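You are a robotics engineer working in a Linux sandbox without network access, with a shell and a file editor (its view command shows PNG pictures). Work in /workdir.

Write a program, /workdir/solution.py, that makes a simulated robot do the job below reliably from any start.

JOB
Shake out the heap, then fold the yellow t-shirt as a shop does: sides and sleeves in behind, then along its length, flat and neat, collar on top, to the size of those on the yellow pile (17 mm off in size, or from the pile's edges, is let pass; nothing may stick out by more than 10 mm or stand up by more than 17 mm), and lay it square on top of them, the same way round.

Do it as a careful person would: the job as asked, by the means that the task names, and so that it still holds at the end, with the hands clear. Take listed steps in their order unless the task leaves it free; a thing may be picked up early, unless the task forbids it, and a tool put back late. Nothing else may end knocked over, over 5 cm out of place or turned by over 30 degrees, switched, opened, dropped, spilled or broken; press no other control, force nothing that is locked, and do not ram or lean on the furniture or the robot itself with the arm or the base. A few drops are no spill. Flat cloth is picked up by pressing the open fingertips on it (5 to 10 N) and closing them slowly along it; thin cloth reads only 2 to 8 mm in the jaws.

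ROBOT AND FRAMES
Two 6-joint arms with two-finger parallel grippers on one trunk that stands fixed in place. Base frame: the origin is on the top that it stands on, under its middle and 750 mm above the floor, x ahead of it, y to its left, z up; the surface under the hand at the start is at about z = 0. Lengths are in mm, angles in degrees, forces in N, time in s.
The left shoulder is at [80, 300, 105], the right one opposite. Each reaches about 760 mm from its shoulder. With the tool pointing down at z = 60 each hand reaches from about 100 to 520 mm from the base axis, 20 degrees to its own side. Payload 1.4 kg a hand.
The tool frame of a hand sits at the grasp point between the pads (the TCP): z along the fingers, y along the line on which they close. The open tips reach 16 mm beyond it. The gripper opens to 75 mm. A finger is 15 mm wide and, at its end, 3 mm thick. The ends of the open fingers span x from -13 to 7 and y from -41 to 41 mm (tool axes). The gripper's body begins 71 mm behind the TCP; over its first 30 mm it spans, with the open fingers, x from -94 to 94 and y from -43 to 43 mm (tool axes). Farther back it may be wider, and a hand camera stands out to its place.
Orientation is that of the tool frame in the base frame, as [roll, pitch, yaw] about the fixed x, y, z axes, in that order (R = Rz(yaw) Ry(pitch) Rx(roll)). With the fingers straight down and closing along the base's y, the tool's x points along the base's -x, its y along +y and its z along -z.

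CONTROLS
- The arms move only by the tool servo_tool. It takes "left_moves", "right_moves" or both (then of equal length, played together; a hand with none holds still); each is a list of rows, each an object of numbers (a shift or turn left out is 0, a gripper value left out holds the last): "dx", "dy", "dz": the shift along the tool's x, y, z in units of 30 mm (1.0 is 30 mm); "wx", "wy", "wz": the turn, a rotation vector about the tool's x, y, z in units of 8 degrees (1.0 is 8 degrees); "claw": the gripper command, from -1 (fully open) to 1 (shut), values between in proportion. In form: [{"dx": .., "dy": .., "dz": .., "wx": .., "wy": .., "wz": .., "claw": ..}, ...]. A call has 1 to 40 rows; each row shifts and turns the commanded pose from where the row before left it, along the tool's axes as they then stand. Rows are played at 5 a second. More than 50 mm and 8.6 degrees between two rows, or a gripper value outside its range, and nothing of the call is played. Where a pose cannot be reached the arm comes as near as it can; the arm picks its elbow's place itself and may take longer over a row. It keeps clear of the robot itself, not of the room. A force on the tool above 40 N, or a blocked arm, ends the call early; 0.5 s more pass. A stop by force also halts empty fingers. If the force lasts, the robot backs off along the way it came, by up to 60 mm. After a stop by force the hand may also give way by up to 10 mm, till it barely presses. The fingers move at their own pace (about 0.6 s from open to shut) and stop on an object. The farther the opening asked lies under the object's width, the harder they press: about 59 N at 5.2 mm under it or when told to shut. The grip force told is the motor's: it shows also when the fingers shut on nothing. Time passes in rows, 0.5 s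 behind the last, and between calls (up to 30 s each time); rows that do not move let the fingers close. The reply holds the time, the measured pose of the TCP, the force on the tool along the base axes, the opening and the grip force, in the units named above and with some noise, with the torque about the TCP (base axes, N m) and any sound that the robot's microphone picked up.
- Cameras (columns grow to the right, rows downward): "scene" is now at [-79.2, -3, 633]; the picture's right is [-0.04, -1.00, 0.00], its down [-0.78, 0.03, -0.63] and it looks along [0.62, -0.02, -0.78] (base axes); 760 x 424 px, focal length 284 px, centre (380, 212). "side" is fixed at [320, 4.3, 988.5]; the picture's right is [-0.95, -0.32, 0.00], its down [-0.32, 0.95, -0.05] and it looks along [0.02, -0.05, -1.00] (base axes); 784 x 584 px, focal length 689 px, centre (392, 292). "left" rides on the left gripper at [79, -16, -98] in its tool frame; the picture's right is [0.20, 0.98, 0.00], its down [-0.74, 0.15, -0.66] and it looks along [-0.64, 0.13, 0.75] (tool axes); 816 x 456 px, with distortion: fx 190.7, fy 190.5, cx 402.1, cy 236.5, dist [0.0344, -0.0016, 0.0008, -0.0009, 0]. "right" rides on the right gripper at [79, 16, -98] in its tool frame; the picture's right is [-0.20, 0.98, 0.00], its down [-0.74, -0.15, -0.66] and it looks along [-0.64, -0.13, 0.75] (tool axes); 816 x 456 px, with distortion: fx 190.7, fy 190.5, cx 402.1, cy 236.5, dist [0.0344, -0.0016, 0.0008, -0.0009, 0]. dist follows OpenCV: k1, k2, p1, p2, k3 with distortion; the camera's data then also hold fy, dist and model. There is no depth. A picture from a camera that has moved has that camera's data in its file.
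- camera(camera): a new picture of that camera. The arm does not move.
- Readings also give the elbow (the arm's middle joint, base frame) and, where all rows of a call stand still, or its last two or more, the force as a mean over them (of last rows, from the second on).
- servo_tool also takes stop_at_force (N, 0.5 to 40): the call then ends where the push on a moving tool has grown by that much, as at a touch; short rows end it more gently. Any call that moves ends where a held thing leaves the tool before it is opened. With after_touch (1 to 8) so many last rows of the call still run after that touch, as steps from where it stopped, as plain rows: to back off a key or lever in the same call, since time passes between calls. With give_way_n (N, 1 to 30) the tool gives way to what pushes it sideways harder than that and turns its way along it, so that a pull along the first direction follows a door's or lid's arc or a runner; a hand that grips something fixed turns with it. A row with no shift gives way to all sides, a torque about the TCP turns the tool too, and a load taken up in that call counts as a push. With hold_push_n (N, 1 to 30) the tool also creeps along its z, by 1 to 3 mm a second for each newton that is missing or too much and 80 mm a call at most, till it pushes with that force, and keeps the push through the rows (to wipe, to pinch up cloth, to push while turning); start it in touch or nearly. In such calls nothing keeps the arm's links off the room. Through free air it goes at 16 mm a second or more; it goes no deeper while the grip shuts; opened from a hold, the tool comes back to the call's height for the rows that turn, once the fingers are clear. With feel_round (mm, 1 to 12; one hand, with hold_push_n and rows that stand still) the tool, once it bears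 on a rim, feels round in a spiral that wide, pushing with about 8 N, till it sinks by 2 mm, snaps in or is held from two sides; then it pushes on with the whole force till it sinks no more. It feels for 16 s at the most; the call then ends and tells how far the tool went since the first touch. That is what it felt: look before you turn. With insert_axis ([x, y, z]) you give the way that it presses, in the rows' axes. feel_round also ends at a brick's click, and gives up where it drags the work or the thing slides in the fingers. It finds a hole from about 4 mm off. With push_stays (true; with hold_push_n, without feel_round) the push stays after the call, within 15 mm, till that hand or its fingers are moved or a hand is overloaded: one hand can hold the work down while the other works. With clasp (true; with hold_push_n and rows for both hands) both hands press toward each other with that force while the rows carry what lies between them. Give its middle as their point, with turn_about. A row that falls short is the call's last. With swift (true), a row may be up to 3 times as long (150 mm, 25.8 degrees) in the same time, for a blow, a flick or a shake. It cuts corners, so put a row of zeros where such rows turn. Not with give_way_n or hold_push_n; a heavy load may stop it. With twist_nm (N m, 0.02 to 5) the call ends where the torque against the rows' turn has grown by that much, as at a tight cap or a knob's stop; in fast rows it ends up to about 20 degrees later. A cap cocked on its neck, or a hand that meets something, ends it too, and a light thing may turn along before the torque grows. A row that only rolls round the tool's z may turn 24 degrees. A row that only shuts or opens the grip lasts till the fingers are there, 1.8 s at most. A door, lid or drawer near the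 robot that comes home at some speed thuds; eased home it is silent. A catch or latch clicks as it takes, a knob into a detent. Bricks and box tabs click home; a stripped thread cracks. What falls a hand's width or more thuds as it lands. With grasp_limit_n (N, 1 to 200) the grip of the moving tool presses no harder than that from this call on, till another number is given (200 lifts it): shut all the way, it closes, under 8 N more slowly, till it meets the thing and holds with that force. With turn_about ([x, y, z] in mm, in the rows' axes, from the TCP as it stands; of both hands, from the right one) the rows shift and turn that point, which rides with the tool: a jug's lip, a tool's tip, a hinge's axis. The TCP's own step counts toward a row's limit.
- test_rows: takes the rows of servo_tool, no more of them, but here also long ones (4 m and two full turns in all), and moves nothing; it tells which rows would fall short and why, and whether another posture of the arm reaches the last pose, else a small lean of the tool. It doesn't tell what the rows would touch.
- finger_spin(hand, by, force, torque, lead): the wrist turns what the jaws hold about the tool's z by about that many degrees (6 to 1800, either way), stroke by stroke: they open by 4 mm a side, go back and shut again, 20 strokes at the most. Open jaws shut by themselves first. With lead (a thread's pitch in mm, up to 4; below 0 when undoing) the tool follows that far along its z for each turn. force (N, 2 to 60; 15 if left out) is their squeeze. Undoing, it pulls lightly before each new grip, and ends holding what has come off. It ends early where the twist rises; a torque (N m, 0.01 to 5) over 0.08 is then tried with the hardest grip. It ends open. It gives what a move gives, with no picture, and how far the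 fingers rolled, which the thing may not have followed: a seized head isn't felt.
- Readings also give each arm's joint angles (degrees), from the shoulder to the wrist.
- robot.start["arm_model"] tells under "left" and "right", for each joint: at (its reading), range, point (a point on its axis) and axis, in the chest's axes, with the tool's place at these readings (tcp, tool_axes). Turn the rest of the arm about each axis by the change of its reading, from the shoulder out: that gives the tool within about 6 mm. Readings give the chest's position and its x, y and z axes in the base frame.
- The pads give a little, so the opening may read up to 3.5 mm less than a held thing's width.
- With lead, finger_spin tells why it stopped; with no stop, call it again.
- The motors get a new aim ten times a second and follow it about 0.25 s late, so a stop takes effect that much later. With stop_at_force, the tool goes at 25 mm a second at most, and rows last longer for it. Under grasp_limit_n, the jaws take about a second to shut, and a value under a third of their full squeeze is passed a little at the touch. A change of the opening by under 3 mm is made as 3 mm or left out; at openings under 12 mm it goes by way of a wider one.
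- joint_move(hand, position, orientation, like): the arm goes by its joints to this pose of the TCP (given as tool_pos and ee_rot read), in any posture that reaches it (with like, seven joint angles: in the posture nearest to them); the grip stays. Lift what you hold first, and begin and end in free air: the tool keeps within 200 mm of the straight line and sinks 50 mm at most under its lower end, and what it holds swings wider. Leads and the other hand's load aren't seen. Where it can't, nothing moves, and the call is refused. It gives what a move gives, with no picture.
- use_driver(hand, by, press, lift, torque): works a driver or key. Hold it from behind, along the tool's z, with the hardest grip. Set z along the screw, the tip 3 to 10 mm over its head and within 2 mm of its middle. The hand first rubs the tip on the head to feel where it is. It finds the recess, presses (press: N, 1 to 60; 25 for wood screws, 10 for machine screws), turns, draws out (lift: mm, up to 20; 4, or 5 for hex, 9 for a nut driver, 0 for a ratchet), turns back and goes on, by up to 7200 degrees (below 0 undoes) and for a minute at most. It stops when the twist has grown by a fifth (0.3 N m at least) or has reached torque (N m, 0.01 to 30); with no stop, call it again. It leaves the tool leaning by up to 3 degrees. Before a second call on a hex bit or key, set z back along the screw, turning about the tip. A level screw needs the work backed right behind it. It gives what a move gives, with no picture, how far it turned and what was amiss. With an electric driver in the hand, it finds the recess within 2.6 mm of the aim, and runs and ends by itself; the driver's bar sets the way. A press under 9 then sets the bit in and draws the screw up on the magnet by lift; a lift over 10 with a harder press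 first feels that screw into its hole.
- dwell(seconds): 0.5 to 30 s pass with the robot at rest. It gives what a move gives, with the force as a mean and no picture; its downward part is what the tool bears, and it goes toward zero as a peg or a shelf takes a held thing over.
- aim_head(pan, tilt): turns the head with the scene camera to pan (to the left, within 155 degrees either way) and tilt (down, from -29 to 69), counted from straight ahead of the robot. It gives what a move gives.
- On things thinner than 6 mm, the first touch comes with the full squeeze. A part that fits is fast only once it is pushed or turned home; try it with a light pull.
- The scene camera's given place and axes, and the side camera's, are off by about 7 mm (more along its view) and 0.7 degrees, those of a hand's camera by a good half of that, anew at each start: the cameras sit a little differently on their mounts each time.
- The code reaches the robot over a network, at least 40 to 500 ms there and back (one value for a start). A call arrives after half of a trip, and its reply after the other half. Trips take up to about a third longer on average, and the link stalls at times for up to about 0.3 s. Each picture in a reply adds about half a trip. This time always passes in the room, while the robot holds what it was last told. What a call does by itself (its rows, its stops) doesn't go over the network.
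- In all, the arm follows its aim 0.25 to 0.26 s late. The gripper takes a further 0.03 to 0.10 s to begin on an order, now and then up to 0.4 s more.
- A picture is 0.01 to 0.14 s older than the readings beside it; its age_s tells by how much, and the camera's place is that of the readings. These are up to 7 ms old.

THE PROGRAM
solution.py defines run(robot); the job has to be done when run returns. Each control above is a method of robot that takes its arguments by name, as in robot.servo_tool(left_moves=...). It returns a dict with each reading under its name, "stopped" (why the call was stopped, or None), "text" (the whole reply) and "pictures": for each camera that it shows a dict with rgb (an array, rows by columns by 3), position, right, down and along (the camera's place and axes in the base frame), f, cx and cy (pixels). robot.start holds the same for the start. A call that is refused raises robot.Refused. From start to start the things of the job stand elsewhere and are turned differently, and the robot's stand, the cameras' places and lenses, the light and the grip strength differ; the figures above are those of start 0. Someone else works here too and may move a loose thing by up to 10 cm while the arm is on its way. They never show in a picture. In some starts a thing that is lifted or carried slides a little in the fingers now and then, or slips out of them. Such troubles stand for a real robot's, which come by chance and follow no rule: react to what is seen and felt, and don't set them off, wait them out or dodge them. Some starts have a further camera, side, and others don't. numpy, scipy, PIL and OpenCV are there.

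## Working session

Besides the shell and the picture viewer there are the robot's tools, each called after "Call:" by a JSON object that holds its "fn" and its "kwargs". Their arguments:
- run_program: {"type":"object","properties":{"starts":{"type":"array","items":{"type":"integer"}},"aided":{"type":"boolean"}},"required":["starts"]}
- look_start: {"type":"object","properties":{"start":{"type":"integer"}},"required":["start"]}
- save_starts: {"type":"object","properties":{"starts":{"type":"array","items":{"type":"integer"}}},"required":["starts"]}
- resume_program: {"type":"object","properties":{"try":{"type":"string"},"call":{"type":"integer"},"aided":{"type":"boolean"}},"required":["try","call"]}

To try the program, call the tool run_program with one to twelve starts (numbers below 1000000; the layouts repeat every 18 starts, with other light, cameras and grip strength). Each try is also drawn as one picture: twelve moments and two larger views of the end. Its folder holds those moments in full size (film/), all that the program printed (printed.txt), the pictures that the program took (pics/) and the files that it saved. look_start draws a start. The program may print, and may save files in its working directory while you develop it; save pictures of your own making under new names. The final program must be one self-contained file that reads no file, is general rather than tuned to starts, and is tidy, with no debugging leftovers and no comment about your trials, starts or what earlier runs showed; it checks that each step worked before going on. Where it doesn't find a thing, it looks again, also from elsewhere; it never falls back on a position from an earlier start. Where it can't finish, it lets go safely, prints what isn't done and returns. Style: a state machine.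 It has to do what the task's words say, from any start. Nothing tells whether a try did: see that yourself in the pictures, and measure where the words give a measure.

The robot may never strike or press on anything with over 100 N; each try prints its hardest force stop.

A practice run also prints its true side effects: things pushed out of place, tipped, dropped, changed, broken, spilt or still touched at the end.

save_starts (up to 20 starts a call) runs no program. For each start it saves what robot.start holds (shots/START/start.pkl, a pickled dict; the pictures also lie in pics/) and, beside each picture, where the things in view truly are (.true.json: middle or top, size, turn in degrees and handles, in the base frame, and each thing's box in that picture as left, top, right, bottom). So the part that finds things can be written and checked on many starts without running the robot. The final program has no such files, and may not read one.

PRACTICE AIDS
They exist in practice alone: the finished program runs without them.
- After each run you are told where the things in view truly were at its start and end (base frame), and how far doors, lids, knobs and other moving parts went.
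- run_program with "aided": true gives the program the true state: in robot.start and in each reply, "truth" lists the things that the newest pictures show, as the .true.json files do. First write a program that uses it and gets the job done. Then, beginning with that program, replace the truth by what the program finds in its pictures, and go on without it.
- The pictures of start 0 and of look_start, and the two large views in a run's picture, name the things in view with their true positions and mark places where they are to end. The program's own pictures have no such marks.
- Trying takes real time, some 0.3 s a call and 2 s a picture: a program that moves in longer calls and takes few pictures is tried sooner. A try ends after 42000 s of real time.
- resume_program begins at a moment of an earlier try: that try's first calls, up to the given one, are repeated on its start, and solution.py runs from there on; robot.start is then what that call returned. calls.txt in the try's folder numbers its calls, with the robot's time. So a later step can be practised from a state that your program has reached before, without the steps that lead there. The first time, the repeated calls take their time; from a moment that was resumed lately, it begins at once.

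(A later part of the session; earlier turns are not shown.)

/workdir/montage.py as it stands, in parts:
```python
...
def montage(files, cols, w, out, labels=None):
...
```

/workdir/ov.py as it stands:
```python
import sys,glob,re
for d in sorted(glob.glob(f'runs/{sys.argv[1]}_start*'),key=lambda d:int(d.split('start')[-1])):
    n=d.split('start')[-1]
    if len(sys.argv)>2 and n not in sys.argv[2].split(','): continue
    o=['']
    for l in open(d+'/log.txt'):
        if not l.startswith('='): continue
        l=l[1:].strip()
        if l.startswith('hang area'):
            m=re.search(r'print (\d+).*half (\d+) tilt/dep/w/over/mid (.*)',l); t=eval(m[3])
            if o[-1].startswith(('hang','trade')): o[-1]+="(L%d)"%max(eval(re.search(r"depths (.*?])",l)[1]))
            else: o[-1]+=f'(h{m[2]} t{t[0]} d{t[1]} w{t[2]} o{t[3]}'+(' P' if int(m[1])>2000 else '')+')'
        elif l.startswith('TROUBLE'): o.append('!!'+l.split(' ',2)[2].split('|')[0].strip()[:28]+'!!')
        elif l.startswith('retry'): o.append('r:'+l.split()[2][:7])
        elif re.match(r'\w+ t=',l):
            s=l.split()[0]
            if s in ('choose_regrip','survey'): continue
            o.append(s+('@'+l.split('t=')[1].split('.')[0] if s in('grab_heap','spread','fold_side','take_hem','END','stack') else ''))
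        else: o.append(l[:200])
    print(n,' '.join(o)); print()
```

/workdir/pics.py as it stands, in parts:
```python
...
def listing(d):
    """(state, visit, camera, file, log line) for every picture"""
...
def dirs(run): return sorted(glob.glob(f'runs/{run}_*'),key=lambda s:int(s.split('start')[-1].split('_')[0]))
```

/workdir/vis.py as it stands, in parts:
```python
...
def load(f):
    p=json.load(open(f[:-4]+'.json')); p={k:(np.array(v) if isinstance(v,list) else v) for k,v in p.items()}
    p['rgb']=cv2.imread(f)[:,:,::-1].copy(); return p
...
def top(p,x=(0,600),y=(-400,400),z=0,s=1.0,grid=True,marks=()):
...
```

```bash
cd /workdir && python ov.py 061; grep -h "= END" runs/061_*/log.txt; ls runs/061_start163 runs/061_start163/film
```

```text
156  park_tray park_tray grab_heap@25 hang(L366) hang(L432) stretch(h241 t20 d201 w258 o123 P) trade(L310) stretch(h214 t-2 d246 w282 o6) lay_lower_edge(h214 t0 d237 w276 o3) take_hem@146 hem half 143(h147 t2 d342 w234 o119 P) trade(L352) stretch(h240 t18 d144 w270 o67 P) trade(L224) stretch(h121 t24 d121 w192 o134) untwist hang(L440) stretch(h220 t28 d157 w276 o52 P) trade(L217) stretch(h140 t36 d280 w192 o58) trade STOP END@294

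157  park_tray grab_heap@9 hang(L266) hang(L458) stretch(h199 t-6 d268 w294 o0) lay_lower_edge(h199 t0 d260 w288 o-6) take_hem@93 hem half 143(h147 t-18 d374 w240 o82 P) spread@114 check_spread spread [448, 160, 210, 178, -1] [120, -3] fold_side@127 fold_side@147 fold_length strip [445, 91, -1] [119, -7] [[84, -89], [92, -91], [95, -98], [98, -107]] r:clear !!no clear way for the arm!! park_tray grab_heap@179 hang(L343) hang(L445) stretch(h220 t30 d201 w270 o76) trade(L334) stretch(h174 t-6 d269 w288 o-5) lay_lower_edge(h174 t-4 d248 w270 o-3) take_hem@301 hem half 139(h143 t6 d364 w228 o115) trade STOP END@316

159  park_tray park_tray grab_heap@24 hang(L383) hang(L384) hang(L502) stretch(h220 t2 d179 w324 o75) trade(L272) stretch(h179 t40 d300 w252 o91) trade(L456) stretch(h162 t28 d268 w246 o82) trade(L409) stretch(h238 t0 d272 w288 o-3) lay_lower_edge(h238 t0 d268 w270 o9) take_hem@232 hem half 138(h142 t18 d411 w228 o35) turn_over !!a move ended short of its go!! park_tray grab_heap@268 hang(L431) hang STOP END@310

160  park_tray grab_heap@9 hang(L257) hang(L513) stretch(h200 t-40 d144 w300 o69) trade(L268) stretch(h140 t32 d290 w174 o63 P) trade(L322) stretch(h222 t26 d164 w312 o27 P) trade(L255) stretch(h180 t16 d111 w294 o34) untwist hang(L392) stretch(h238 t24 d170 w294 o39) trade(L274) stretch(h172 t-2 d236 w252 o99) trade(L254) stretch(h242 t40 d175 w294 o85) trade(L294) stretch(h221 t6 d256 w294 o-2) lay_lower_edge(h221 t0 d230 w276 o6) take_hem@307 hem half 144(h148 t-8 d353 w270 o26 P) spread@327 check_spread spread [401, 159, 200, 242, 15] [124, 5] take_hem@340 hem half 148(h152 t-10 d349 w234 o28 P) spread@358 check_spread spread [398, 157, 192, 236, 13] [131, 0] take_hem@370 hem half 150(h154 t-4 d338 w300 o-5 P) spread@393 check_spread spread [396, 158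, 188, 242, 16] [132, -1] !!the shirt does not lie flat!! park_tray grab_heap@413 STOP END@413

161  park_tray park_tray grab_heap@23 hang(L389) hang(L288) hang(L452) stretch(h258 t40 d181 w282 o95) trade(L277) stretch(h222 t0 d236 w288 o-6) lay_lower_edge(h222 t0 d224 w276 o0) take_hem@152 hem half 134(h140 t40 d337 w174 o99 P) trade(L362) stretch(h257 t40 d208 w282 o99 P) trade(L324) stretch(h212 t6 d265 w288 o-5) lay_lower_edge(h212 t0 d230 w258 o0) take_hem@245 hem half 135(h140 t28 d334 w240 o22 P) lay_lower_edge(h140 t8 d347 w102 o91) take_hem@274 !!the hem does not lie open!! park_tray grab_heap@282 hang STOP END@310

162  park_tray park_tray grab_heap@26 hang(L325) hang(L404) stretch(h202 t40 d166 w264 o-9) trade(L241) stretch(h142 t-10 d293 w240 o0) lay_lower_edge(h142 t-40 d213 w216 o78) take_hem@135 !!the hem does not lie open!! park_tray grab_heap@143 hang(L217) hang(L394) stretch(h231 t-14 d189 w318 o62) trade(L256) stretch(h237 t-2 d269 w300 o6) lay_lower_edge(h237 t2 d256 w282 o7) take_hem@268 hem half 142(h146 t22 d378 w240 o39) turn_over !!a move ended short of its go!! park_tray grab_heap@304 STOP END@304

163  park_tray grab_heap@11 hang(L364) hang(L423) stretch(h238 t26 d167 w258 o103 P) trade(L268) stretch(h198 t-2 d208 w282 o0) lay_lower_edge(h198 t-4 d236 w306 o-10) take_hem@134 hem half 142(h146 t12 d370 w240 o68 P) spread@161 check_spread spread [377, 153, 208, 188, 0] [143, -8] fold_side@175 fold_side@197 fold_length strip [390, 94, 1] [140, -12] [[91, -94], [96, -96], [94, -95], [90, -94]] corners [[352, 96], [351, -87]] across [68, -69] corners [[353, 99], [350, -85]] across [68, -69] flatten check_folded bundle [214, 195, 176] [403, -3] misfit [-9, 12] bulge 4 fetch_tray fetch_tray sight_pile stack@313 fold end [-103, 75] fold end [-105, -73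] across [80, -74] check_stack stacked bare [217, 174] print [-32, 14] over [25, 16, 9, 7, 7, 7, 9] bulge 4 !!the shirt does not lie squar!! clear_pile park_tray park_tray grab_heap@411 STOP END@411

164  park_tray grab_heap@8 hang(L328) hang(L405) stretch(h221 t30 d183 w270 o72 P) trade(L290) stretch(h192 t-6 d224 w264 o3) lay_lower_edge(h192 t-2 d227 w240 o11) take_hem@119 hem half 129(h140 t14 d383 w216 o108 P) spread@139 check_spread spread [400, 149, 196, 196, 4] [129, -3] fold_side@152 fold_side@167 fold_length strip [407, 86, 6] [127, -14] [[85, -82], [86, -86], [88, -90], [85, -98]] corners [[361, 94], [346, -96]] across [65, -59] corners [[357, 94], [350, -95]] across [65, -59] flatten check_folded bundle [210, 181, 184] [387, 9] misfit [-10, 3] bulge 5 fetch_tray fetch_tray sight_pile stack@269 fold end [-105, 66] fold end [-104, -68] r:move fold end [-105, 65] fold end [-103, -68] across [65, -70] check_stack stacked bare [217, 176] print [-1, 17] over [5, 3, 3, 5, 16, 24, -5] bulge 5 !!the shirt does not lie squar!! clear_pile park_tray park_tray grab_heap@367 STOP END@367

165  park_tray park_tray grab_heap@25 hang(L320) hang(L433) stretch(h237 t18 d215 w222 o112 P) trade(L313) stretch(h234 t2 d238 w276 o1) lay_lower_edge(h234 t-2 d223 w264 o4) take_hem@137 hem half 136(h140 t-14 d361 w216 o101 P) trade(L391) stretch(h239 t-34 d148 w264 o65) trade(L231) stretch(h159 t-16 d300 w186 o37) trade(L296) stretch(h237 t20 d192 w282 o27) trade(L248) stretch(h139 t4 d134 w216 o88) trade STOP END@295

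166  park_tray !!the fingers hold too little!! park_tray park_tray grab_heap@36 hang(L384) hang(L412) stretch(h222 t-40 d191 w180 o69) trade(L251) stretch(h199 t34 d145 w372 o-10) trade(L293) stretch(h213 t-14 d173 w234 o98) trade(L302) stretch(h198 t40 d243 w222 o135) trade(L331) stretch(h220 t16 d69 w348 o70) trade(L203) stretch(h172 t40 d116 w222 o64 P) untwist hang(L443) stretch(h240 t8 d204 w240 o86) trade STOP END@293

167  park_tray park_tray grab_heap@26 hang(L268) hang(L471) stretch(h183 t16 d246 w210 o9) trade(L253) stretch(h180 t38 d137 w300 o-4) trade(L295) stretch(h194 t10 d234 w228 o13) lay_lower_edge(h194 t4 d263 w252 o-3) take_hem@187 hem half 129(h140 t16 d379 w258 o55 P) spread@209 check_spread spread [383, 156, 240, 198, -2] [135, 2] fold_side@223 fold_side@246 fold_length strip [398, 92, -3] [130, -1] [[89, -89], [91, -93], [94, -91], [93, -89]] corners [[362, 94], [364, -95]] across [64, -61] corners [[363, 103], [364, -93]] across [64, -61] flatten check_folded bundle [208, 185, 178] [392, -13] misfit [-13, 0] bulge 3 fetch_tray fetch_tray sight_pile !!the cloth is no longer where!! sight_pile !!the cloth is no longer where!! sight_pile !!the cloth is no longer where!! STOP END@401

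168  park_tray grab_heap@8 hang(L246) hang(L465) stretch(h221 t-2 d261 w294 o-2) lay_lower_edge(h221 t4 d235 w276 o7) take_hem@81 hem half 140(h144 t10 d322 w210 o125 P) trade(L388) stretch(h222 t-18 d170 w234 o105) trade(L246) stretch(h197 t-28 d151 w234 o55) trade(L263) stretch(h239 t-20 d220 w264 o108) trade(L321) stretch(h222 t0 d230 w294 o-6) lay_lower_edge(h222 t0 d216 w258 o12) take_hem@234 hem half 141(h145 t28 d338 w234 o56) trade(L393) stretch(h260 t-12 d197 w258 o87) trade(L311) stretch(h221 t-4 d234 w294 o2) lay_lower_edge(h221 t0 d211 w282 o-6) take_hem@326 hem half 135(h140 t-40 d283 w210 o41) trade STOP END@350

= END t=294.6 real 4199
= END t=316.8 real 3782
= END t=310.1 real 3748
= END t=413.0 real 5058
= END t=310.5 real 3840
= END t=304.6 real 3671
= END t=411.1 real 4062
= END t=367.1 real 3956
= END t=295.3 real 3935
= END t=293.9 real 3995
= END t=401.5 real 4105
= END t=350.2 real 4492
runs/061_start163:
calls.txt
film
film.png
log.txt
pics
printed.txt
solution.py

runs/061_start163/film:
00_0s.png
01_23s.png
02_52s.png
03_78s.png
04_105s.png
05_136s.png
06_191s.png
07_251s.png
08_296s.png
09_336s.png
10_384s.png
11_412s.png
```

```bash
cd /workdir && sed -n '/= flatten/,$p' runs/061_start163/log.txt | cut -c1-330
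```

```text
= flatten t=249.9 #116
 #117 [3163s t=] camera side  [[486,-47,14],[500,46,7],[439,0,10],[434,-51,9]] n[491,8,2] open 0.28 top 46.0
 #118 [3164s t=] camera scene  [[486,-47,14],[500,46,7],[439,0,10],[434,-51,9]] n[491,8,2] open 0.28 top 46.0
 #119 [3166s t=254.3]    | r9 [375,46,96] e[2,2,0] a[11,4,15] F[-3,-3,-2] g44.6/0
 #120 [3187s t=256.8]    | r8 [375,47,25] e[2,3,18] a[10,3,15] F[1,1,7] g43.6/0
 #121 [3272s t=265.9]    | r40 [497,35,40] e[167,355,-190] a[26,-2,-4] F[7,6,2] g43.6/0
 #122 [3277s t=269.0]    | r11 [330,-319,227] e[0,1,-3] a[26,-2,-4] F[0,0,-1] g43.6/0
= check_folded t=269.0 #122
 #123 [3278s t=] camera side  [[486,-49,11],[498,45,7],[438,-3,12],[434,-51,10]] n[491,7,2] open 0.28 top 35.0
 #124 [3279s t=] camera scene  [[486,-49,11],[498,45,7],[438,-3,12],[434,-51,10]] n[491,7,2] open 0.28 top 35.0
=   bundle [214, 195, 176] [403, -3] misfit [-9, 12] bulge 4
= fetch_tray t=269.0 #124
 #125 [3280s t=272.2]    | l5 [271,319,398] e[1,-1,-2] a[62,6,5] F[0,-1,-4] g21.6/0 | r5 [271,-320,399] e[1,0,-1] a[62,-6,-5] F[1,1,-2] g43.6/0
 #126 [3281s t=274.1] aim_head  
 #127 [3282s t=] camera scene  [[486,-49,11],[498,45,7],[438,-3,12],[434,-51,10]] n[491,7,2] open 0.28 top 35.0
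 #128 [3284s t=277.8]    | r11 [306,-560,71] e[0,2,1] a[7,15,-8] F[-4,3,-1] g21.6/0
 #129 [3284s t=] camera right 
 #130 [3285s t=280.1]    | r4 [310,-539,28] e[1,1,3] a[5,16,-8] F[-1,0,0] g21.6/0
 #131 [3287s t=281.9]    | r2 [310,-538,25] e[0,-4,0] a[5,16,-8] F[2,-3,3] g4.1/35
 #132 [3291s t=285.2]    | r12 [398,-346,24] e[4,-10,-2] a[0,16,0] F[-1,0,0] g5.6/27
 #133 [3292s t=286.4]    | r1 [396,-336,24] e[5,-11,-2] a[0,16,0] F[-6,0,-1] g5.6/27
 #134 [3294s t=288.2]    | r5 [396,-354,148] e[1,2,-2] a[10,16,0] F[0,0,-1] g15.7/0
= fetch_tray t=288.2 #134
 #135 [3295s t=290.5]    | l7 [270,320,400] e[0,0,0] a[62,6,5] F[0,-1,-1] g21.6/0 | r7 [272,-319,398] e[2,1,-2] a[62,-6,-5] F[0,1,-1] g15.7/0
 #136 [3296s t=292.1] aim_head  
 #137 [3296s t=] camera scene  [[486,-49,11],[498,45,7],[438,-3,12],[434,-51,10]] n[491,7,2] open 0.28 top 35.0
= sight_pile t=292.1 #137
 #138 [3297s t=293.9]    | l1 [270,320,400] e[0,0,0] a[62,6,5] F[1,0,0] g21.6/0 | r1 [271,-318,399] e[1,2,-1] a[62,-6,-5] F[0,-1,-2] g15.7/0
 #139 [3298s t=295.3] aim_head  
 #140 [3299s t=] camera scene  [[486,-49,11],[498,45,7],[438,-3,12],[434,-51,10]] n[491,7,2] open 0.28 top 35.0
 #141 [3301s t=299.6]    | r14 [439,-286,282] e[-1,1,0] a[29,15,-87] F[-1,0,-1] g18.5/0
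 #142 [3302s t=] camera right 
 #143 [3305s t=305.8]    | l23 [435,-158,99] e[1,1,2] a[10,-40,-91] F[-7,9,-3] g58.7/0 | r23 [448,-299,95] e[0,1,-1] a[8,21,95] F[4,0,1] g58.7/0
 #144 [3306s t=] camera left 
 #145 [3307s t=] camera right 
    match left [441, -164] offset [4, 22] level 1 moved 21
    match right [448, -299] offset [-2, 4] level -1 moved 5
 #146 [3309s t=309.6]    | l8 [448,-146,61] e[3,-5,19] a[10,-40,-91] F[4,-3,7] g58.7/0 | r8 [448,-294,59] e[1,1,9] a[8,21,95] F[1,-2,7] g58.7/0
    match left [441, -164] offset [10, 18] level -5 moved 8
    match right [448, -299] offset [0, 12] level -7 moved 8
 #147 [3313s t=313.2]    | l14 [332,319,229] e[2,-1,-1] a[26,2,4] F[1,-2,1] g58.7/0 | r14 [332,-319,230] e[2,1,0] a[26,-2,-4] F[-2,0,-4] g58.7/0
= stack t=313.2 #147
 #148 [3314s t=314.9] aim_head  
 #149 [3315s t=] camera scene  [[486,-49,11],[498,45,7],[438,-3,12],[434,-51,10]] n[491,7,2] open 0.28 top 35.0
=   fold end [-103, 75]
=   fold end [-105, -73]
 #150 [3317s t=319.5]    | l15 [304,82,66] e[2,-1,2] a[24,-40,-106] F[1,1,3] g64.6/0 | r15 [292,-66,64] e[-2,2,2] a[32,14,90] F[2,3,0] g64.6/0
 #151 [3318s t=] camera left 
 #152 [3319s t=] camera right 
    match left [308, 79] offset [-6, 8] level 1 moved 3
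    match right [294, -68] offset [-6, 12] level -1 moved 13
 #153 [3321s t=322.4]    | l4 [304,84,31] e[2,-3,5] a[24,-40,-106] F[-2,2,4] g64.6/0 | r4 [287,-55,32] e[-1,1,8] a[32,14,90] F[-2,-1,9] g64.4/0
 #154 [3321s t=323.5]    | l1 [306,84,31] e[3,-2,8] a[24,-40,-106] F[-2,2,6] g64.6/0 | r1 [287,-55,33] e[-1,1,8] a[32,14,90] F[-2,0,7] g64.4/0
    match left [308, 79] offset [-4, 4] level -2 moved 3
    match right [294, -68] offset [-6, 12] level -1 moved 0
 #155 [3428s t=331.0]    | l7 [318,84,24] e[4,-4,5] a[24,-40,-106] F[0,1,2] g6.7/23 | r7 [306,-55,26] e[3,3,5] a[32,14,90] F[-1,0,3] g6.8/19
=   across [80, -74]
 #156 [3503s t=335.9]    | l20 [276,-146,268] e[-2,-3,-2] a[51,-39,-107] F[0,3,-3] g6.7/22 | r20 [275,-296,265] e[-2,6,-3] a[55,22,102] F[0,3,-1] g6.7/18
 #157 [3509s t=] camera side  [[311,-312,89],[316,-152,83],[299,-233,116],[301,-281,112]] n[284,-220,55] open 0.1 top 275.0
 #158 [3577s t=340.5]    | l15 [465,-139,84] e[-1,-6,7] a[12,-36,-91] F[-8,6,-3] g6.3/20 | r15 [464,-286,77] e[0,6,2] a[11,17,95] F[-5,0,-1] g6.5/17
 #159 [3585s t=] camera side  [[325,-313,52],[324,-146,50],[348,-230,58],[337,-278,49]] n[275,-208,38] open 0.3 top 88.0
 #160 [3646s t=347.4]    | l26 [269,320,400] e[-1,0,0] a[62,6,5] F[0,3,2] g22.1/0 | r26 [271,-318,399] e[1,2,-1] a[62,-6,-5] F[0,3,-3] g22.3/0
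= check_stack t=347.4 #160
 #161 [3647s t=] camera side  [[326,-312,52],[328,-147,50],[351,-229,62],[338,-277,49]] n[281,-206,47] open 0.32 top 80.0
 #162 [3649s t=351.6]    | r14 [439,-286,284] e[-1,1,1] a[29,15,-87] F[-1,0,-1] g19.4/0
 #163 [3650s t=] camera right 
 #164 [3652s t=355.6]    | l12 [270,320,399] e[0,0,-1] a[62,6,5] F[0,0,1] g22.1/0 | r12 [271,-318,400] e[1,2,0] a[62,-6,-5] F[-1,-1,-2] g19.4/0
=   stacked bare [217, 174] print [-32, 14] over [25, 16, 9, 7, 7, 7, 9] bulge 4
= TROUBLE Spoilt the shirt does not lie square on the pile | line []
 #165 [3653s t=357.3]    | l3 [270,320,465] e[0,0,0] a[69,7,5] F[1,-2,3] g30.2/0 | r3 [269,-318,466] e[-1,2,1] a[69,-7,-5] F[0,2,1] g30.4/0
 #166 [3655s t=359.4]    | l6 [330,320,231] e[0,0,1] a[26,2,4] F[-1,1,-2] g30.2/0
 #167 [3656s t=361.4]    | r6 [329,-320,232] e[-1,0,2] a[26,-2,-4] F[-2,1,-2] g30.4/0
= clear_pile t=361.4 #167
 #168 [3657s t=363.4]    | l5 [272,321,398] e[2,1,-2] a[62,6,5] F[1,-1,-4] g30.2/0 | r5 [271,-319,400] e[1,1,0] a[62,-6,-5] F[0,1,-3] g30.4/0
 #169 [3658s t=] camera scene  [[326,-312,52],[328,-147,50],[351,-229,62],[338,-277,49]] n[281,-206,47] open 0.32 top 80.0
 #170 [3833s t=375.5]    | r15 [400,-235,68] e[3,-1,10] a[10,2,11] F[0,0,6] g8.8/19
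 #171 [3879s t=377.6]    | r6 [397,-232,296] e[-1,2,-4] a[40,8,11] F[0,-1,-2] g8.5/17
 #172 [3906s t=379.1]    | l3 [270,321,464] e[0,1,-1] a[69,7,5] F[0,-2,-4] g30.2/0
 #173 [3937s t=381.2]    | l6 [330,321,231] e[0,1,1] a[26,2,4] F[1,0,2] g30.2/0
 #174 [3976s t=383.7]    | r8 [339,71,414] e[-1,1,-6] a[43,57,53] F[-2,-5,-6] g8.3/16
 #175 [4011s t=386.1]    | r7 [338,72,138] e[-2,2,-2] a[11,14,53] F[0,0,-1] g8.3/16
 #176 [4034s t=387.4]    | r1 [338,72,138] e[-2,2,-2] a[11,14,53] F[1,0,0] g45.4/0
 #177 [4042s t=390.1]    | r9 [329,-319,227] e[-1,1,-3] a[26,-2,-4] F[-2,0,-4] g45.4/0
= park_tray t=390.1 #177
 #178 [4043s t=392.0]    | l5 [272,320,399] e[2,0,-1] a[62,6,5] F[0,-1,-3] g30.2/0 | r5 [272,-318,398] e[2,2,-2] a[62,-6,-5] F[0,0,-3] g45.4/0
 #179 [4044s t=393.7] aim_head  
 #180 [4045s t=] camera scene  [[374,78,2],[263,111,7],[295,32,33],[317,20,1]] n[258,16,18] open 0.21 top 96.0
 #181 [4046s t=397.0]    | r9 [403,-359,71] e[-1,1,1] a[-1,16,3] F[-5,0,-1] g22.3/0
 #182 [4047s t=] camera right 
 #183 [4049s t=399.3]    | r4 [404,-339,26] e[1,1,2] a[-1,16,3] F[-3,1,0] g22.3/0
 #184 [4050s t=400.8]    | r2 [402,-337,24] e[-1,-2,-1] a[-1,16,3] F[-6,0,-1] g4.9/35
 #185 [4055s t=403.9]    | r11 [311,-495,25] e[2,-2,-1] a[0,16,0] F[-1,3,0] g5.8/27
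 #186 [4056s t=405.0]    | r1 [311,-495,26] e[4,-3,0] a[0,16,0] F[2,-1,0] g5.8/26
 #187 [4058s t=407.1]    | r6 [311,-513,148] e[2,0,-2] a[22,16,0] F[2,-2,1] g15.8/0
= park_tray t=407.1 #187
 #188 [4060s t=409.5]    | l7 [271,320,400] e[1,0,0] a[62,6,5] F[0,-1,-1] g30.2/0 | r7 [270,-319,400] e[0,1,0] a[62,-6,-5] F[0,-2,3] g15.8/0
 #189 [4061s t=411.1] aim_head  
 #190 [4062s t=] camera scene  [[374,78,2],[263,111,7],[295,32,33],[317,20,1]] n[258,16,18] open 0.21 top 96.0
= grab_heap t=411.1 #190
= STOP
= END t=411.1 real 4062
```

```bash
cd /workdir && cat > stackv.py <<'E'
"""stackv.py RUN [starts]: the pile before and after the lay, from above"""
import sys; from pics import *
ims=[];lab=[]
for d in dirs(sys.argv[1]):
    n=d.split('start')[-1]
    if len(sys.argv)>2 and n not in sys.argv[2].split(','): continue
    A=listing(d)
    f=lambda st,c:[e[3] for e in A if e[0]==st and e[2]==c]
    if not f('check_stack','right'): continue
    box=((220,560),(-400,-60))
    sd=f('check_stack','side'); pre=f('check_folded','side')
    ims+=[top(load(pre[-1]),(230,570),(-170,170),20,0.8) if pre else top(load(f('check_folded','scene')[-1]),(230,570),(-170,170),20,0.8),
          top(load(f('sight_pile','right')[0]),*box,46,0.8) if f('sight_pile','right') else np.zeros((425,425,3),np.uint8),
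          top(load(f('check_stack','right')[-1]),*box,62,0.8), top(load(sd[-1]),*box,62,0.8) if sd else np.zeros((425,425,3),np.uint8)]
    lab+=[n+' packet','bare','stacked','side']
montage([np.clip(i*1.2,0,255).astype(np.uint8) for i in ims],4,425,'v/a.png',lab)
E
python stackv.py 061; cat vis.py montage.py; ls runs/061_start163/pics | tail -8; cat runs/061_start163/pics/$(ls runs/061_start163/pics | grep true | tail -1) 2>/dev/null | head -50
```

```text
import numpy as np, cv2, json, glob
def load(f):
    p=json.load(open(f[:-4]+'.json')); p={k:(np.array(v) if isinstance(v,list) else v) for k,v in p.items()}
    p['rgb']=cv2.imread(f)[:,:,::-1].copy(); return p
def project(p,P):
    d=np.asarray(P,float)-p['position']; z=d@p['along']; z=np.where(z>1,z,np.nan)
    x=d@p['right']/z; y=d@p['down']/z
    if 'dist' in p:
        k1,k2,p1,p2,k3=p['dist']; r2=x*x+y*y; s=1+k1*r2+k2*r2*r2
        s=np.where(r2<9,s,np.nan)
        x,y=x*s+2*p1*x*y+p2*(r2+2*x*x), y*s+p1*(r2+2*y*y)+2*p2*x*y
    return np.stack([p['cx']+p['f']*x,p['cy']+p.get('fy',p['f'])*y],-1)
def top(p,x=(0,600),y=(-400,400),z=0,s=1.0,grid=True,marks=()):
    X,Y=np.meshgrid(np.arange(x[1],x[0],-s),np.arange(y[1],y[0],-s),indexing='ij')
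    uv=np.nan_to_num(project(p,np.stack([X,Y,np.full_like(X,z,dtype=float)],-1)),nan=-100).astype(np.float32)
    im=cv2.remap(p['rgb'][:,:,::-1],uv[...,0],uv[...,1],cv2.INTER_CUBIC)
    if grid:
        for gx in range(int(np.ceil(x[0]/100))*100,x[1]+1,100):
            for gy in range(int(np.ceil(y[0]/100))*100,y[1]+1,100):
                cv2.drawMarker(im,(int((y[1]-gy)/s),int((x[1]-gx)/s)),(255,255,255) if gy else (255,255,0),0,7)
    for m in marks: cv2.circle(im,(int((y[1]-m[1])/s),int((x[1]-m[0])/s)),3,(255,0,255),-1)
    return im
import sys, cv2, numpy as np
def montage(files, cols, w, out, labels=None):
    ims=[]
    for i,f in enumerate(files):
        im=cv2.imread(f) if isinstance(f,str) else f
        h=int(im.shape[0]*w/im.shape[1]); im=cv2.resize(im,(w,h),interpolation=cv2.INTER_AREA if w<im.shape[1] else cv2.INTER_CUBIC)
        lab=labels[i] if labels else (f[-30:] if isinstance(f,str) else str(i))
        cv2.putText(im,str(lab),(4,14),0,0.45,(0,0,0),3);cv2.putText(im,str(lab),(4,14),0,0.45,(255,255,255),1)
        ims.append(im)
    H=max(i.shape[0] for i in ims)
    ims=[np.pad(i,((0,H-i.shape[0]),(0,0),(0,0))) for i in ims]
    while len(ims)%cols: ims.append(np.zeros_like(ims[0]))
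    cv2.imwrite(out,np.vstack([np.hstack(ims[i:i+cols]) for i in range(0,len(ims),cols)]))
if __name__=='__main__':
    montage(sys.argv[4:],int(sys.argv[2]),int(sys.argv[3]),sys.argv[1])
195_scene.json
195_scene.png
207_scene.json
207_scene.png
209_right.json
209_right.png
217_scene.json
217_scene.png
```

View /workdir/v/a.png

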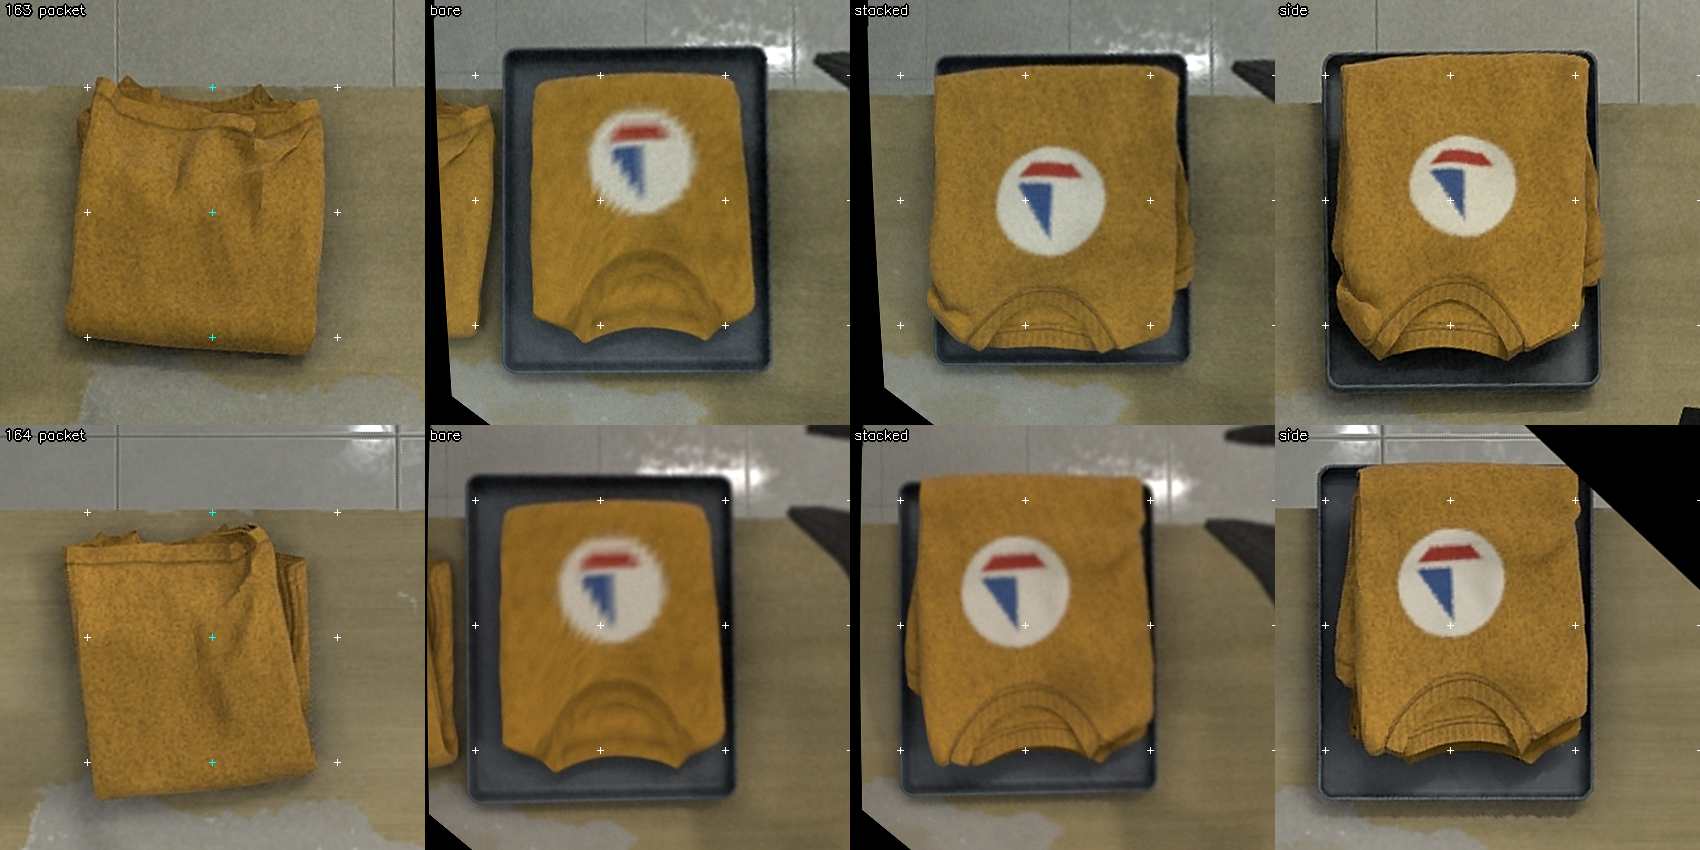

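```bash
cd /workdir && python ov.py 055 | cut -c1-900; cat > layv.py <<'E'
"""layv.py RUN [starts]: hang before lay_lower_edge, hem as laid, hang by the hem"""
import sys,re; from pics import *
ims=[];lab=[]
for d in dirs(sys.argv[1]):
    n=d.split('start')[-1]
    if len(sys.argv)>2 and n not in sys.argv[2].split(','): continue
    A=listing(d)
    for k in sorted({e[1] for e in A if e[0]=='lay_lower_edge'}):
        a=[e for e in A if e[1]==k and e[2]=='scene']; s=[e for e in A if e[1]==k+1 and e[2]=='scene']
        if not s: continue
        ims+=[load(a[-1][3])['rgb'][0:424,130:630,::-1],top(load(s[0][3]),(150,574),(-250,250),6,1.0),load(s[-1][3])['rgb'][0:424,130:630,::-1]]; lab+=[f'{n}/{k}','','']
montage([np.clip(i*1.3,0,255).astype(np.uint8) for i in ims],6,330,'v/a.png',lab)
E
python layv.py 061 156,157,160,161,165,168,163
```

```text
144  park_tray park_tray grab_heap@22 hang(L203) hang(L460) stretch(h234 t0 d267 w294 o0) lay_lower_edge(h234 t2 d242 w276 o3) take_hem@100 hem half 138(h142 t-10 d345 w222 o116 P) spread@114 check_spread spread [408, 161, 214, 208, -1] [179, -3] fold_side@127 r:fingers !!a move ended short of its go!! fold_side@159 fold_side@180 fold_length strip [407, 86, 3] [172, -10] [[91, -87], [85, -85], [83, -85], [83, -95]] corners [322, 89] [306, -89] across [73, -68] check_folded bundle [210, 172, 183] [409, 8] pile [237, 195] fetch_tray fetch_tray sight_pile stack@242 fold end [-109, 70] fold end [-103, -71] r:clear !!no clear way for the arm!! stack@256 fold end [-110, 70] fold end [-103, -70] r:clear !!no clear way for the arm!! STOP END@264

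145  park_tray grab_heap@10 hang(L222) hang(L501) stretch(h218 t-2 d242 w300 o-1) lay_lower_edge(h218 t2 d258 w306 o-6) take_hem@88 hem half 141(h145 t2 d392 w252 o97 P) spread@106 check_spread spread [381, 157, 202, 250, 3] [157, -2] fold_side@120 fold_side@142 fold_length strip [384, 91, 3] [151, -2] [[85, -83], [92, -91], [94, -93], [98, -93]] corners [336, 97] [339, -108] across [70, -66] check_folded bundle [233, 190, 183] [380, 2] pile [233, 193] fetch_tray fetch_tray sight_pile stack@212 fold end [-113, 80] fold end [-113, -80] across [83, -84] check_stack return_tray END@280

146  park_tray park_tray grab_heap@27 hang(L336) hang(L449) stretch(h222 t28 d184 w270 o86 P) trade(L285) stretch(h183 t-16 d244 w282 o4) lay_lower_edge(h183 t6 d262 w294 o-3) take_hem@143 hem half 141(h145 t-20 d357 w264 o55 P) spread@170 check_spread spread [369, 160, 206, 244, 3] [155, -5] fold_side@185 fold_side@211 fold_length strip [379, 89, 3] [152, -2] [[83, -82], [90, -90], [95, -95], [109, -97]] corners [313, 108] [319, -110] across [68, -66] check_folded bundle [215, 194, 187] [379, 5] pile [231, 192] fetch_tray fetch_tray sight_pile !!the cloth is no longer where!! sight_pile !!the cloth is no longer where!! sight_pile !!the cloth is no longer where!! STOP END@314

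147  park_tray park_tray grab_heap@26 hang(L317) hang(L402) stretch(h182 t-18 d163 w276 o110) trade(L221) stretch(h219 t34 d243 w276 o104) trade(L378) stretch(h210 t-4 d277 w282 o6 P) lay_lower_edge(h210 t-2 d255 w258 o12) take_hem@176 hem half 134(h140 t34 d368 w234 o19) turn_over take_hem@201 hem half 135(h140 t-24 d319 w306 o5 P) spread@226 check_spread spread [368, 148, 162, 186, -2] [163, -9] fold_side@239 fold_side@261 fold_length strip [372, 96, -8] [150, 8] [[84, -82], [99, -96], [105, -95], [80, -61]] !!no cloth is seen on the tabl!! fold_length !!an edge is not where it was !! fold_length !!an edge is not where it was !! STOP END@303

148  park_tray park_tray grab_heap@23 hang(L382) hang(L208) hang(L176) hang(L537) stretch(h219 t6 d235 w252 o25) lay_lower_edge(h219 t-4 d242 w234 o37) take_hem@137 hem half 134(h140 t-10 d403 w228 o24 P) lay_lower_edge(h140 t-12 d397 w222 o19 P) take_hem@161 !!the hem does not lie open!! park_tray grab_heap@169 hang(L241) hang(L483) stretch(h223 t2 d283 w294 o2) lay_lower_edge(h223 t2 d256 w270 o10) take_hem@248 hem half 139(h143 t-26 d340 w240 o110 P) spread@268 check_spread spread [394, 156, 208, 192, -3] [140, -5] fold_side@286 fold_side@306 fold_length strip [400, 89, -7] [133, 11] [[80, -76], [89, -93], [97, -90], [105, -87]] corners [296, 91] [297, -75] across [64, -62] check_folded bundle [204, 185, 176] [342, -8] pile [231, 190] fetch_tray fetch_tray sight_pile stack@372 fold end [-100, 76] fold end [-104, -75] across [79, -80] check_stack return_tray END@426

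149  park_tray park_tray grab_heap@26 hang(L364) hang(L458) stretch(h199 t10 d208 w246 o83 P) trade(L281) stretch(h220 t4 d226 w288 o5) lay_lower_edge(h220 t-6 d245 w294 o-1) take_hem@139 hem half 140(h144 t20 d369 w258 o79 P) spread@155 check_spread spread [362, 158, 190, 198, 3] [166, 3] fold_side@170 fold_side@187 fold_length strip [395, 91, 4] [168, -3] [[84, -87], [93, -91], [93, -95], [77, -88]] corners [321, 95] [318, -100] across [68, -71] check_folded bundle [215, 194, 184] [405, 16] pile [223, 191] fetch_tray fetch_tray sight_pile stack@262 fold end [-105, 81] fold end [-108, -81] r:move fold end [-102, 82] fold end [-108, -82] r:move fold end [-100, 82] fold end [-108, -82] r:move !!a move ended short of its go!! stack@314 fold end [-100, 82] fold end [-109, -83] across [85, -85] check_stack return_tray END@368

150  park_tray park_tray grab_heap@23 hang(L365) hang(L410) stretch(h221 t28 d138 w252 o16) trade(L207) stretch(h114 t16 d62 w234 o4) untwist hang(L512) stretch(h221 t12 d143 w282 o120) trade(L235) stretch(h219 t-10 d206 w198 o179) trade(L319) stretch(h243 t8 d201 w228 o100 P) trade(L310) stretch(h233 t0 d246 w288 o-3) lay_lower_edge(h233 t-2 d231 w276 o1) take_hem@261 hem half 141(h145 t2 d334 w294 o62 P) spread@276 check_spread spread [395, 159, 190, 202, 6] [158, -2] fold_side@294 fold_side@308 fold_length strip [400, 91, 6] [146, -2] [[91, -85], [91, -92], [91, -94], [91, -107]] corners [313, 100] [306, -103] across [78, -69] check_folded bundle [223, 207, 190] [372, 22] pile [231, 194] fetch_tray fetch_tray sight_pile stack@374 fold end [-115, 84] fold end [-104, -84] across [87, -86] check_stack return_tray !!the tray's rim is not where !! return_tray !!the tray's rim is not where 

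151  park_tray grab_heap@10 hang(L252) hang(L503) stretch(h201 t-8 d308 w300 o6) lay_lower_edge(h201 t-2 d346 w324 o-2) take_hem@94 hem half 141(h145 t20 d285 w222 o40) trade(L318) stretch(h182 t-24 d125 w294 o107) untwist hang(L436) stretch(h180 t-26 d271 w252 o66 P) trade(L349) stretch(h219 t-4 d222 w276 o9) lay_lower_edge(h219 t0 d268 w306 o-12) take_hem@215 hem half 142(h146 t-8 d379 w276 o69 P) spread@231 check_spread spread [355, 159, 204, 188, -2] [150, 1] fold_side@244 r:fingers fold_side@274 fold_length strip [397, 88, -4] [160, 6] [[80, -78], [89, -90], [92, -91], [93, -111]] r:move strip [397, 89, -4] [157, 6] [[79, -81], [91, -91], [93, -91], [96, -111]] corners [330, 113] [310, -108] across [61, -64] check_folded bundle [217, 203, 160] [394, -9] pile [232, 192] fetch_tray fetch_tray sight_pile stack@363 fold end [-121, 77] fold end [-91, -85] r:move fold end [-119, 79] fold 

152  park_tray grab_heap@10 hang(L210) hang(L474) stretch(h180 t-18 d318 w294 o4) lay_lower_edge(h180 t2 d313 w258 o2) take_hem@85 hem half 130(h140 t-4 d399 w252 o89 P) spread@111 check_spread spread [416, 155, 194, 198, 1] [164, 7] fold_side@125 r:fingers fold_side@161 fold_length strip [407, 89, -3] [166, 26] [[75, -80], [89, -90], [99, -92], [110, -99]] corners [342, 115] [328, -116] across [65, -66] check_folded bundle [236, 209, 181] [407, 10] pile [236, 197] fetch_tray fetch_tray sight_pile stack@234 fold end [-109, 89] fold end [-114, -88] across [91, -94] !!no clear way for the arm!! stack@256 fold end [-107, 88] fold end [-107, -90] r:move fold end [-106, 88] fold end [-109, -88] across [94, -94] !!no clear way for the arm!! stack@289 fold end [-106, 88] fold end [-109, -89] across [96, -95] !!no clear way for the arm!! STOP END@297

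153  park_tray grab_heap@12 hang(L386) hang(L440) stretch(h222 t24 d184 w276 o76 P) trade(L310) stretch(h192 t-2 d241 w282 o8) lay_lower_edge(h192 t-6 d265 w294 o2) take_hem@129 hem half 142(h146 t-12 d387 w270 o66 P) spread@152 check_spread spread [392, 154, 226, 190, 2] [144, 6] fold_side@166 fold_side@193 fold_length strip [399, 88, 2] [141, 0] [[78, -82], [89, -88], [95, -89], [98, -85]] r:fingers strip [396, 89, 3] [145, -2] [[76, -86], [89, -89], [94, -91], [96, -87]] corners [322, 117] [302, -94] across [63, -78] check_folded bundle [235, 192, 183] [366, 17] pile [232, 192] fetch_tray fetch_tray sight_pile stack@295 fold end [-109, 84] fold end [-121, -82] r:fingers fold end [-112, 83] fold end [-118, -83] r:fingers fold end [-109, 85] fold end [-120, -84] r:fingers !!the fingers hold nothing!! stack@343 fold end [-110, 84] fold end [-121, -84] r:fingers fold end [-110, 85] fold e

154  park_tray park_tray grab_heap@24 hang(L345) hang(L402) stretch(h200 t32 d180 w258 o22) trade(L219) stretch(h142 t22 d170 w132 o138) trade(L230) stretch(h199 t18 d141 w258 o53) trade(L255) stretch(h197 t40 d272 w234 o117) trade(L322) stretch(h220 t14 d210 w258 o93) trade(L296) stretch(h221 t0 d232 w288 o-6) lay_lower_edge(h221 t0 d230 w270 o0) take_hem@235 hem half 142(h146 t-24 d321 w264 o9) turn_over take_hem@267 hem half 140(h144 t-8 d316 w294 o25 P) spread@290 check_spread spread [376, 157, 210, 192, -3] [168, 7] fold_side@303 fold_side@319 fold_length strip [384, 94, -2] [154, 7] [[84, -78], [94, -94], [94, -101], [99, -97]] r:clear !!no clear way for the arm!! fold_length strip [384, 94, -2] [154, 7] [[85, -78], [94, -94], [95, -101], [99, -97]] corners [254, 51] [265, -42] across [72, -62] check_folded bundle [194, 202, 206] [377, 19] pile [234, 192] fetch_tray fetch_tray sigh

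155  park_tray park_tray grab_heap@27 hang(L344) hang(L411) stretch(h220 t22 d207 w258 o87 P) trade(L311) stretch(h203 t2 d255 w294 o-1) lay_lower_edge(h203 t0 d260 w294 o0) take_hem@145 hem half 145(h149 t-18 d373 w240 o73 P) spread@171 check_spread spread [443, 159, 216, 208, 7] [147, -20] fold_side@185 fold_side@206 fold_length strip [442, 86, 7] [142, -30] [[77, -82], [86, -85], [91, -91], [93, -99]] corners [322, 115] [318, -89] across [62, -68] check_folded bundle [214, 185, 195] [383, 3] pile [232, 191] fetch_tray fetch_tray sight_pile !!the cloth is no longer where!! sight_pile !!the cloth is no longer where!! sight_pile !!the cloth is no longer where!! STOP END@300
```

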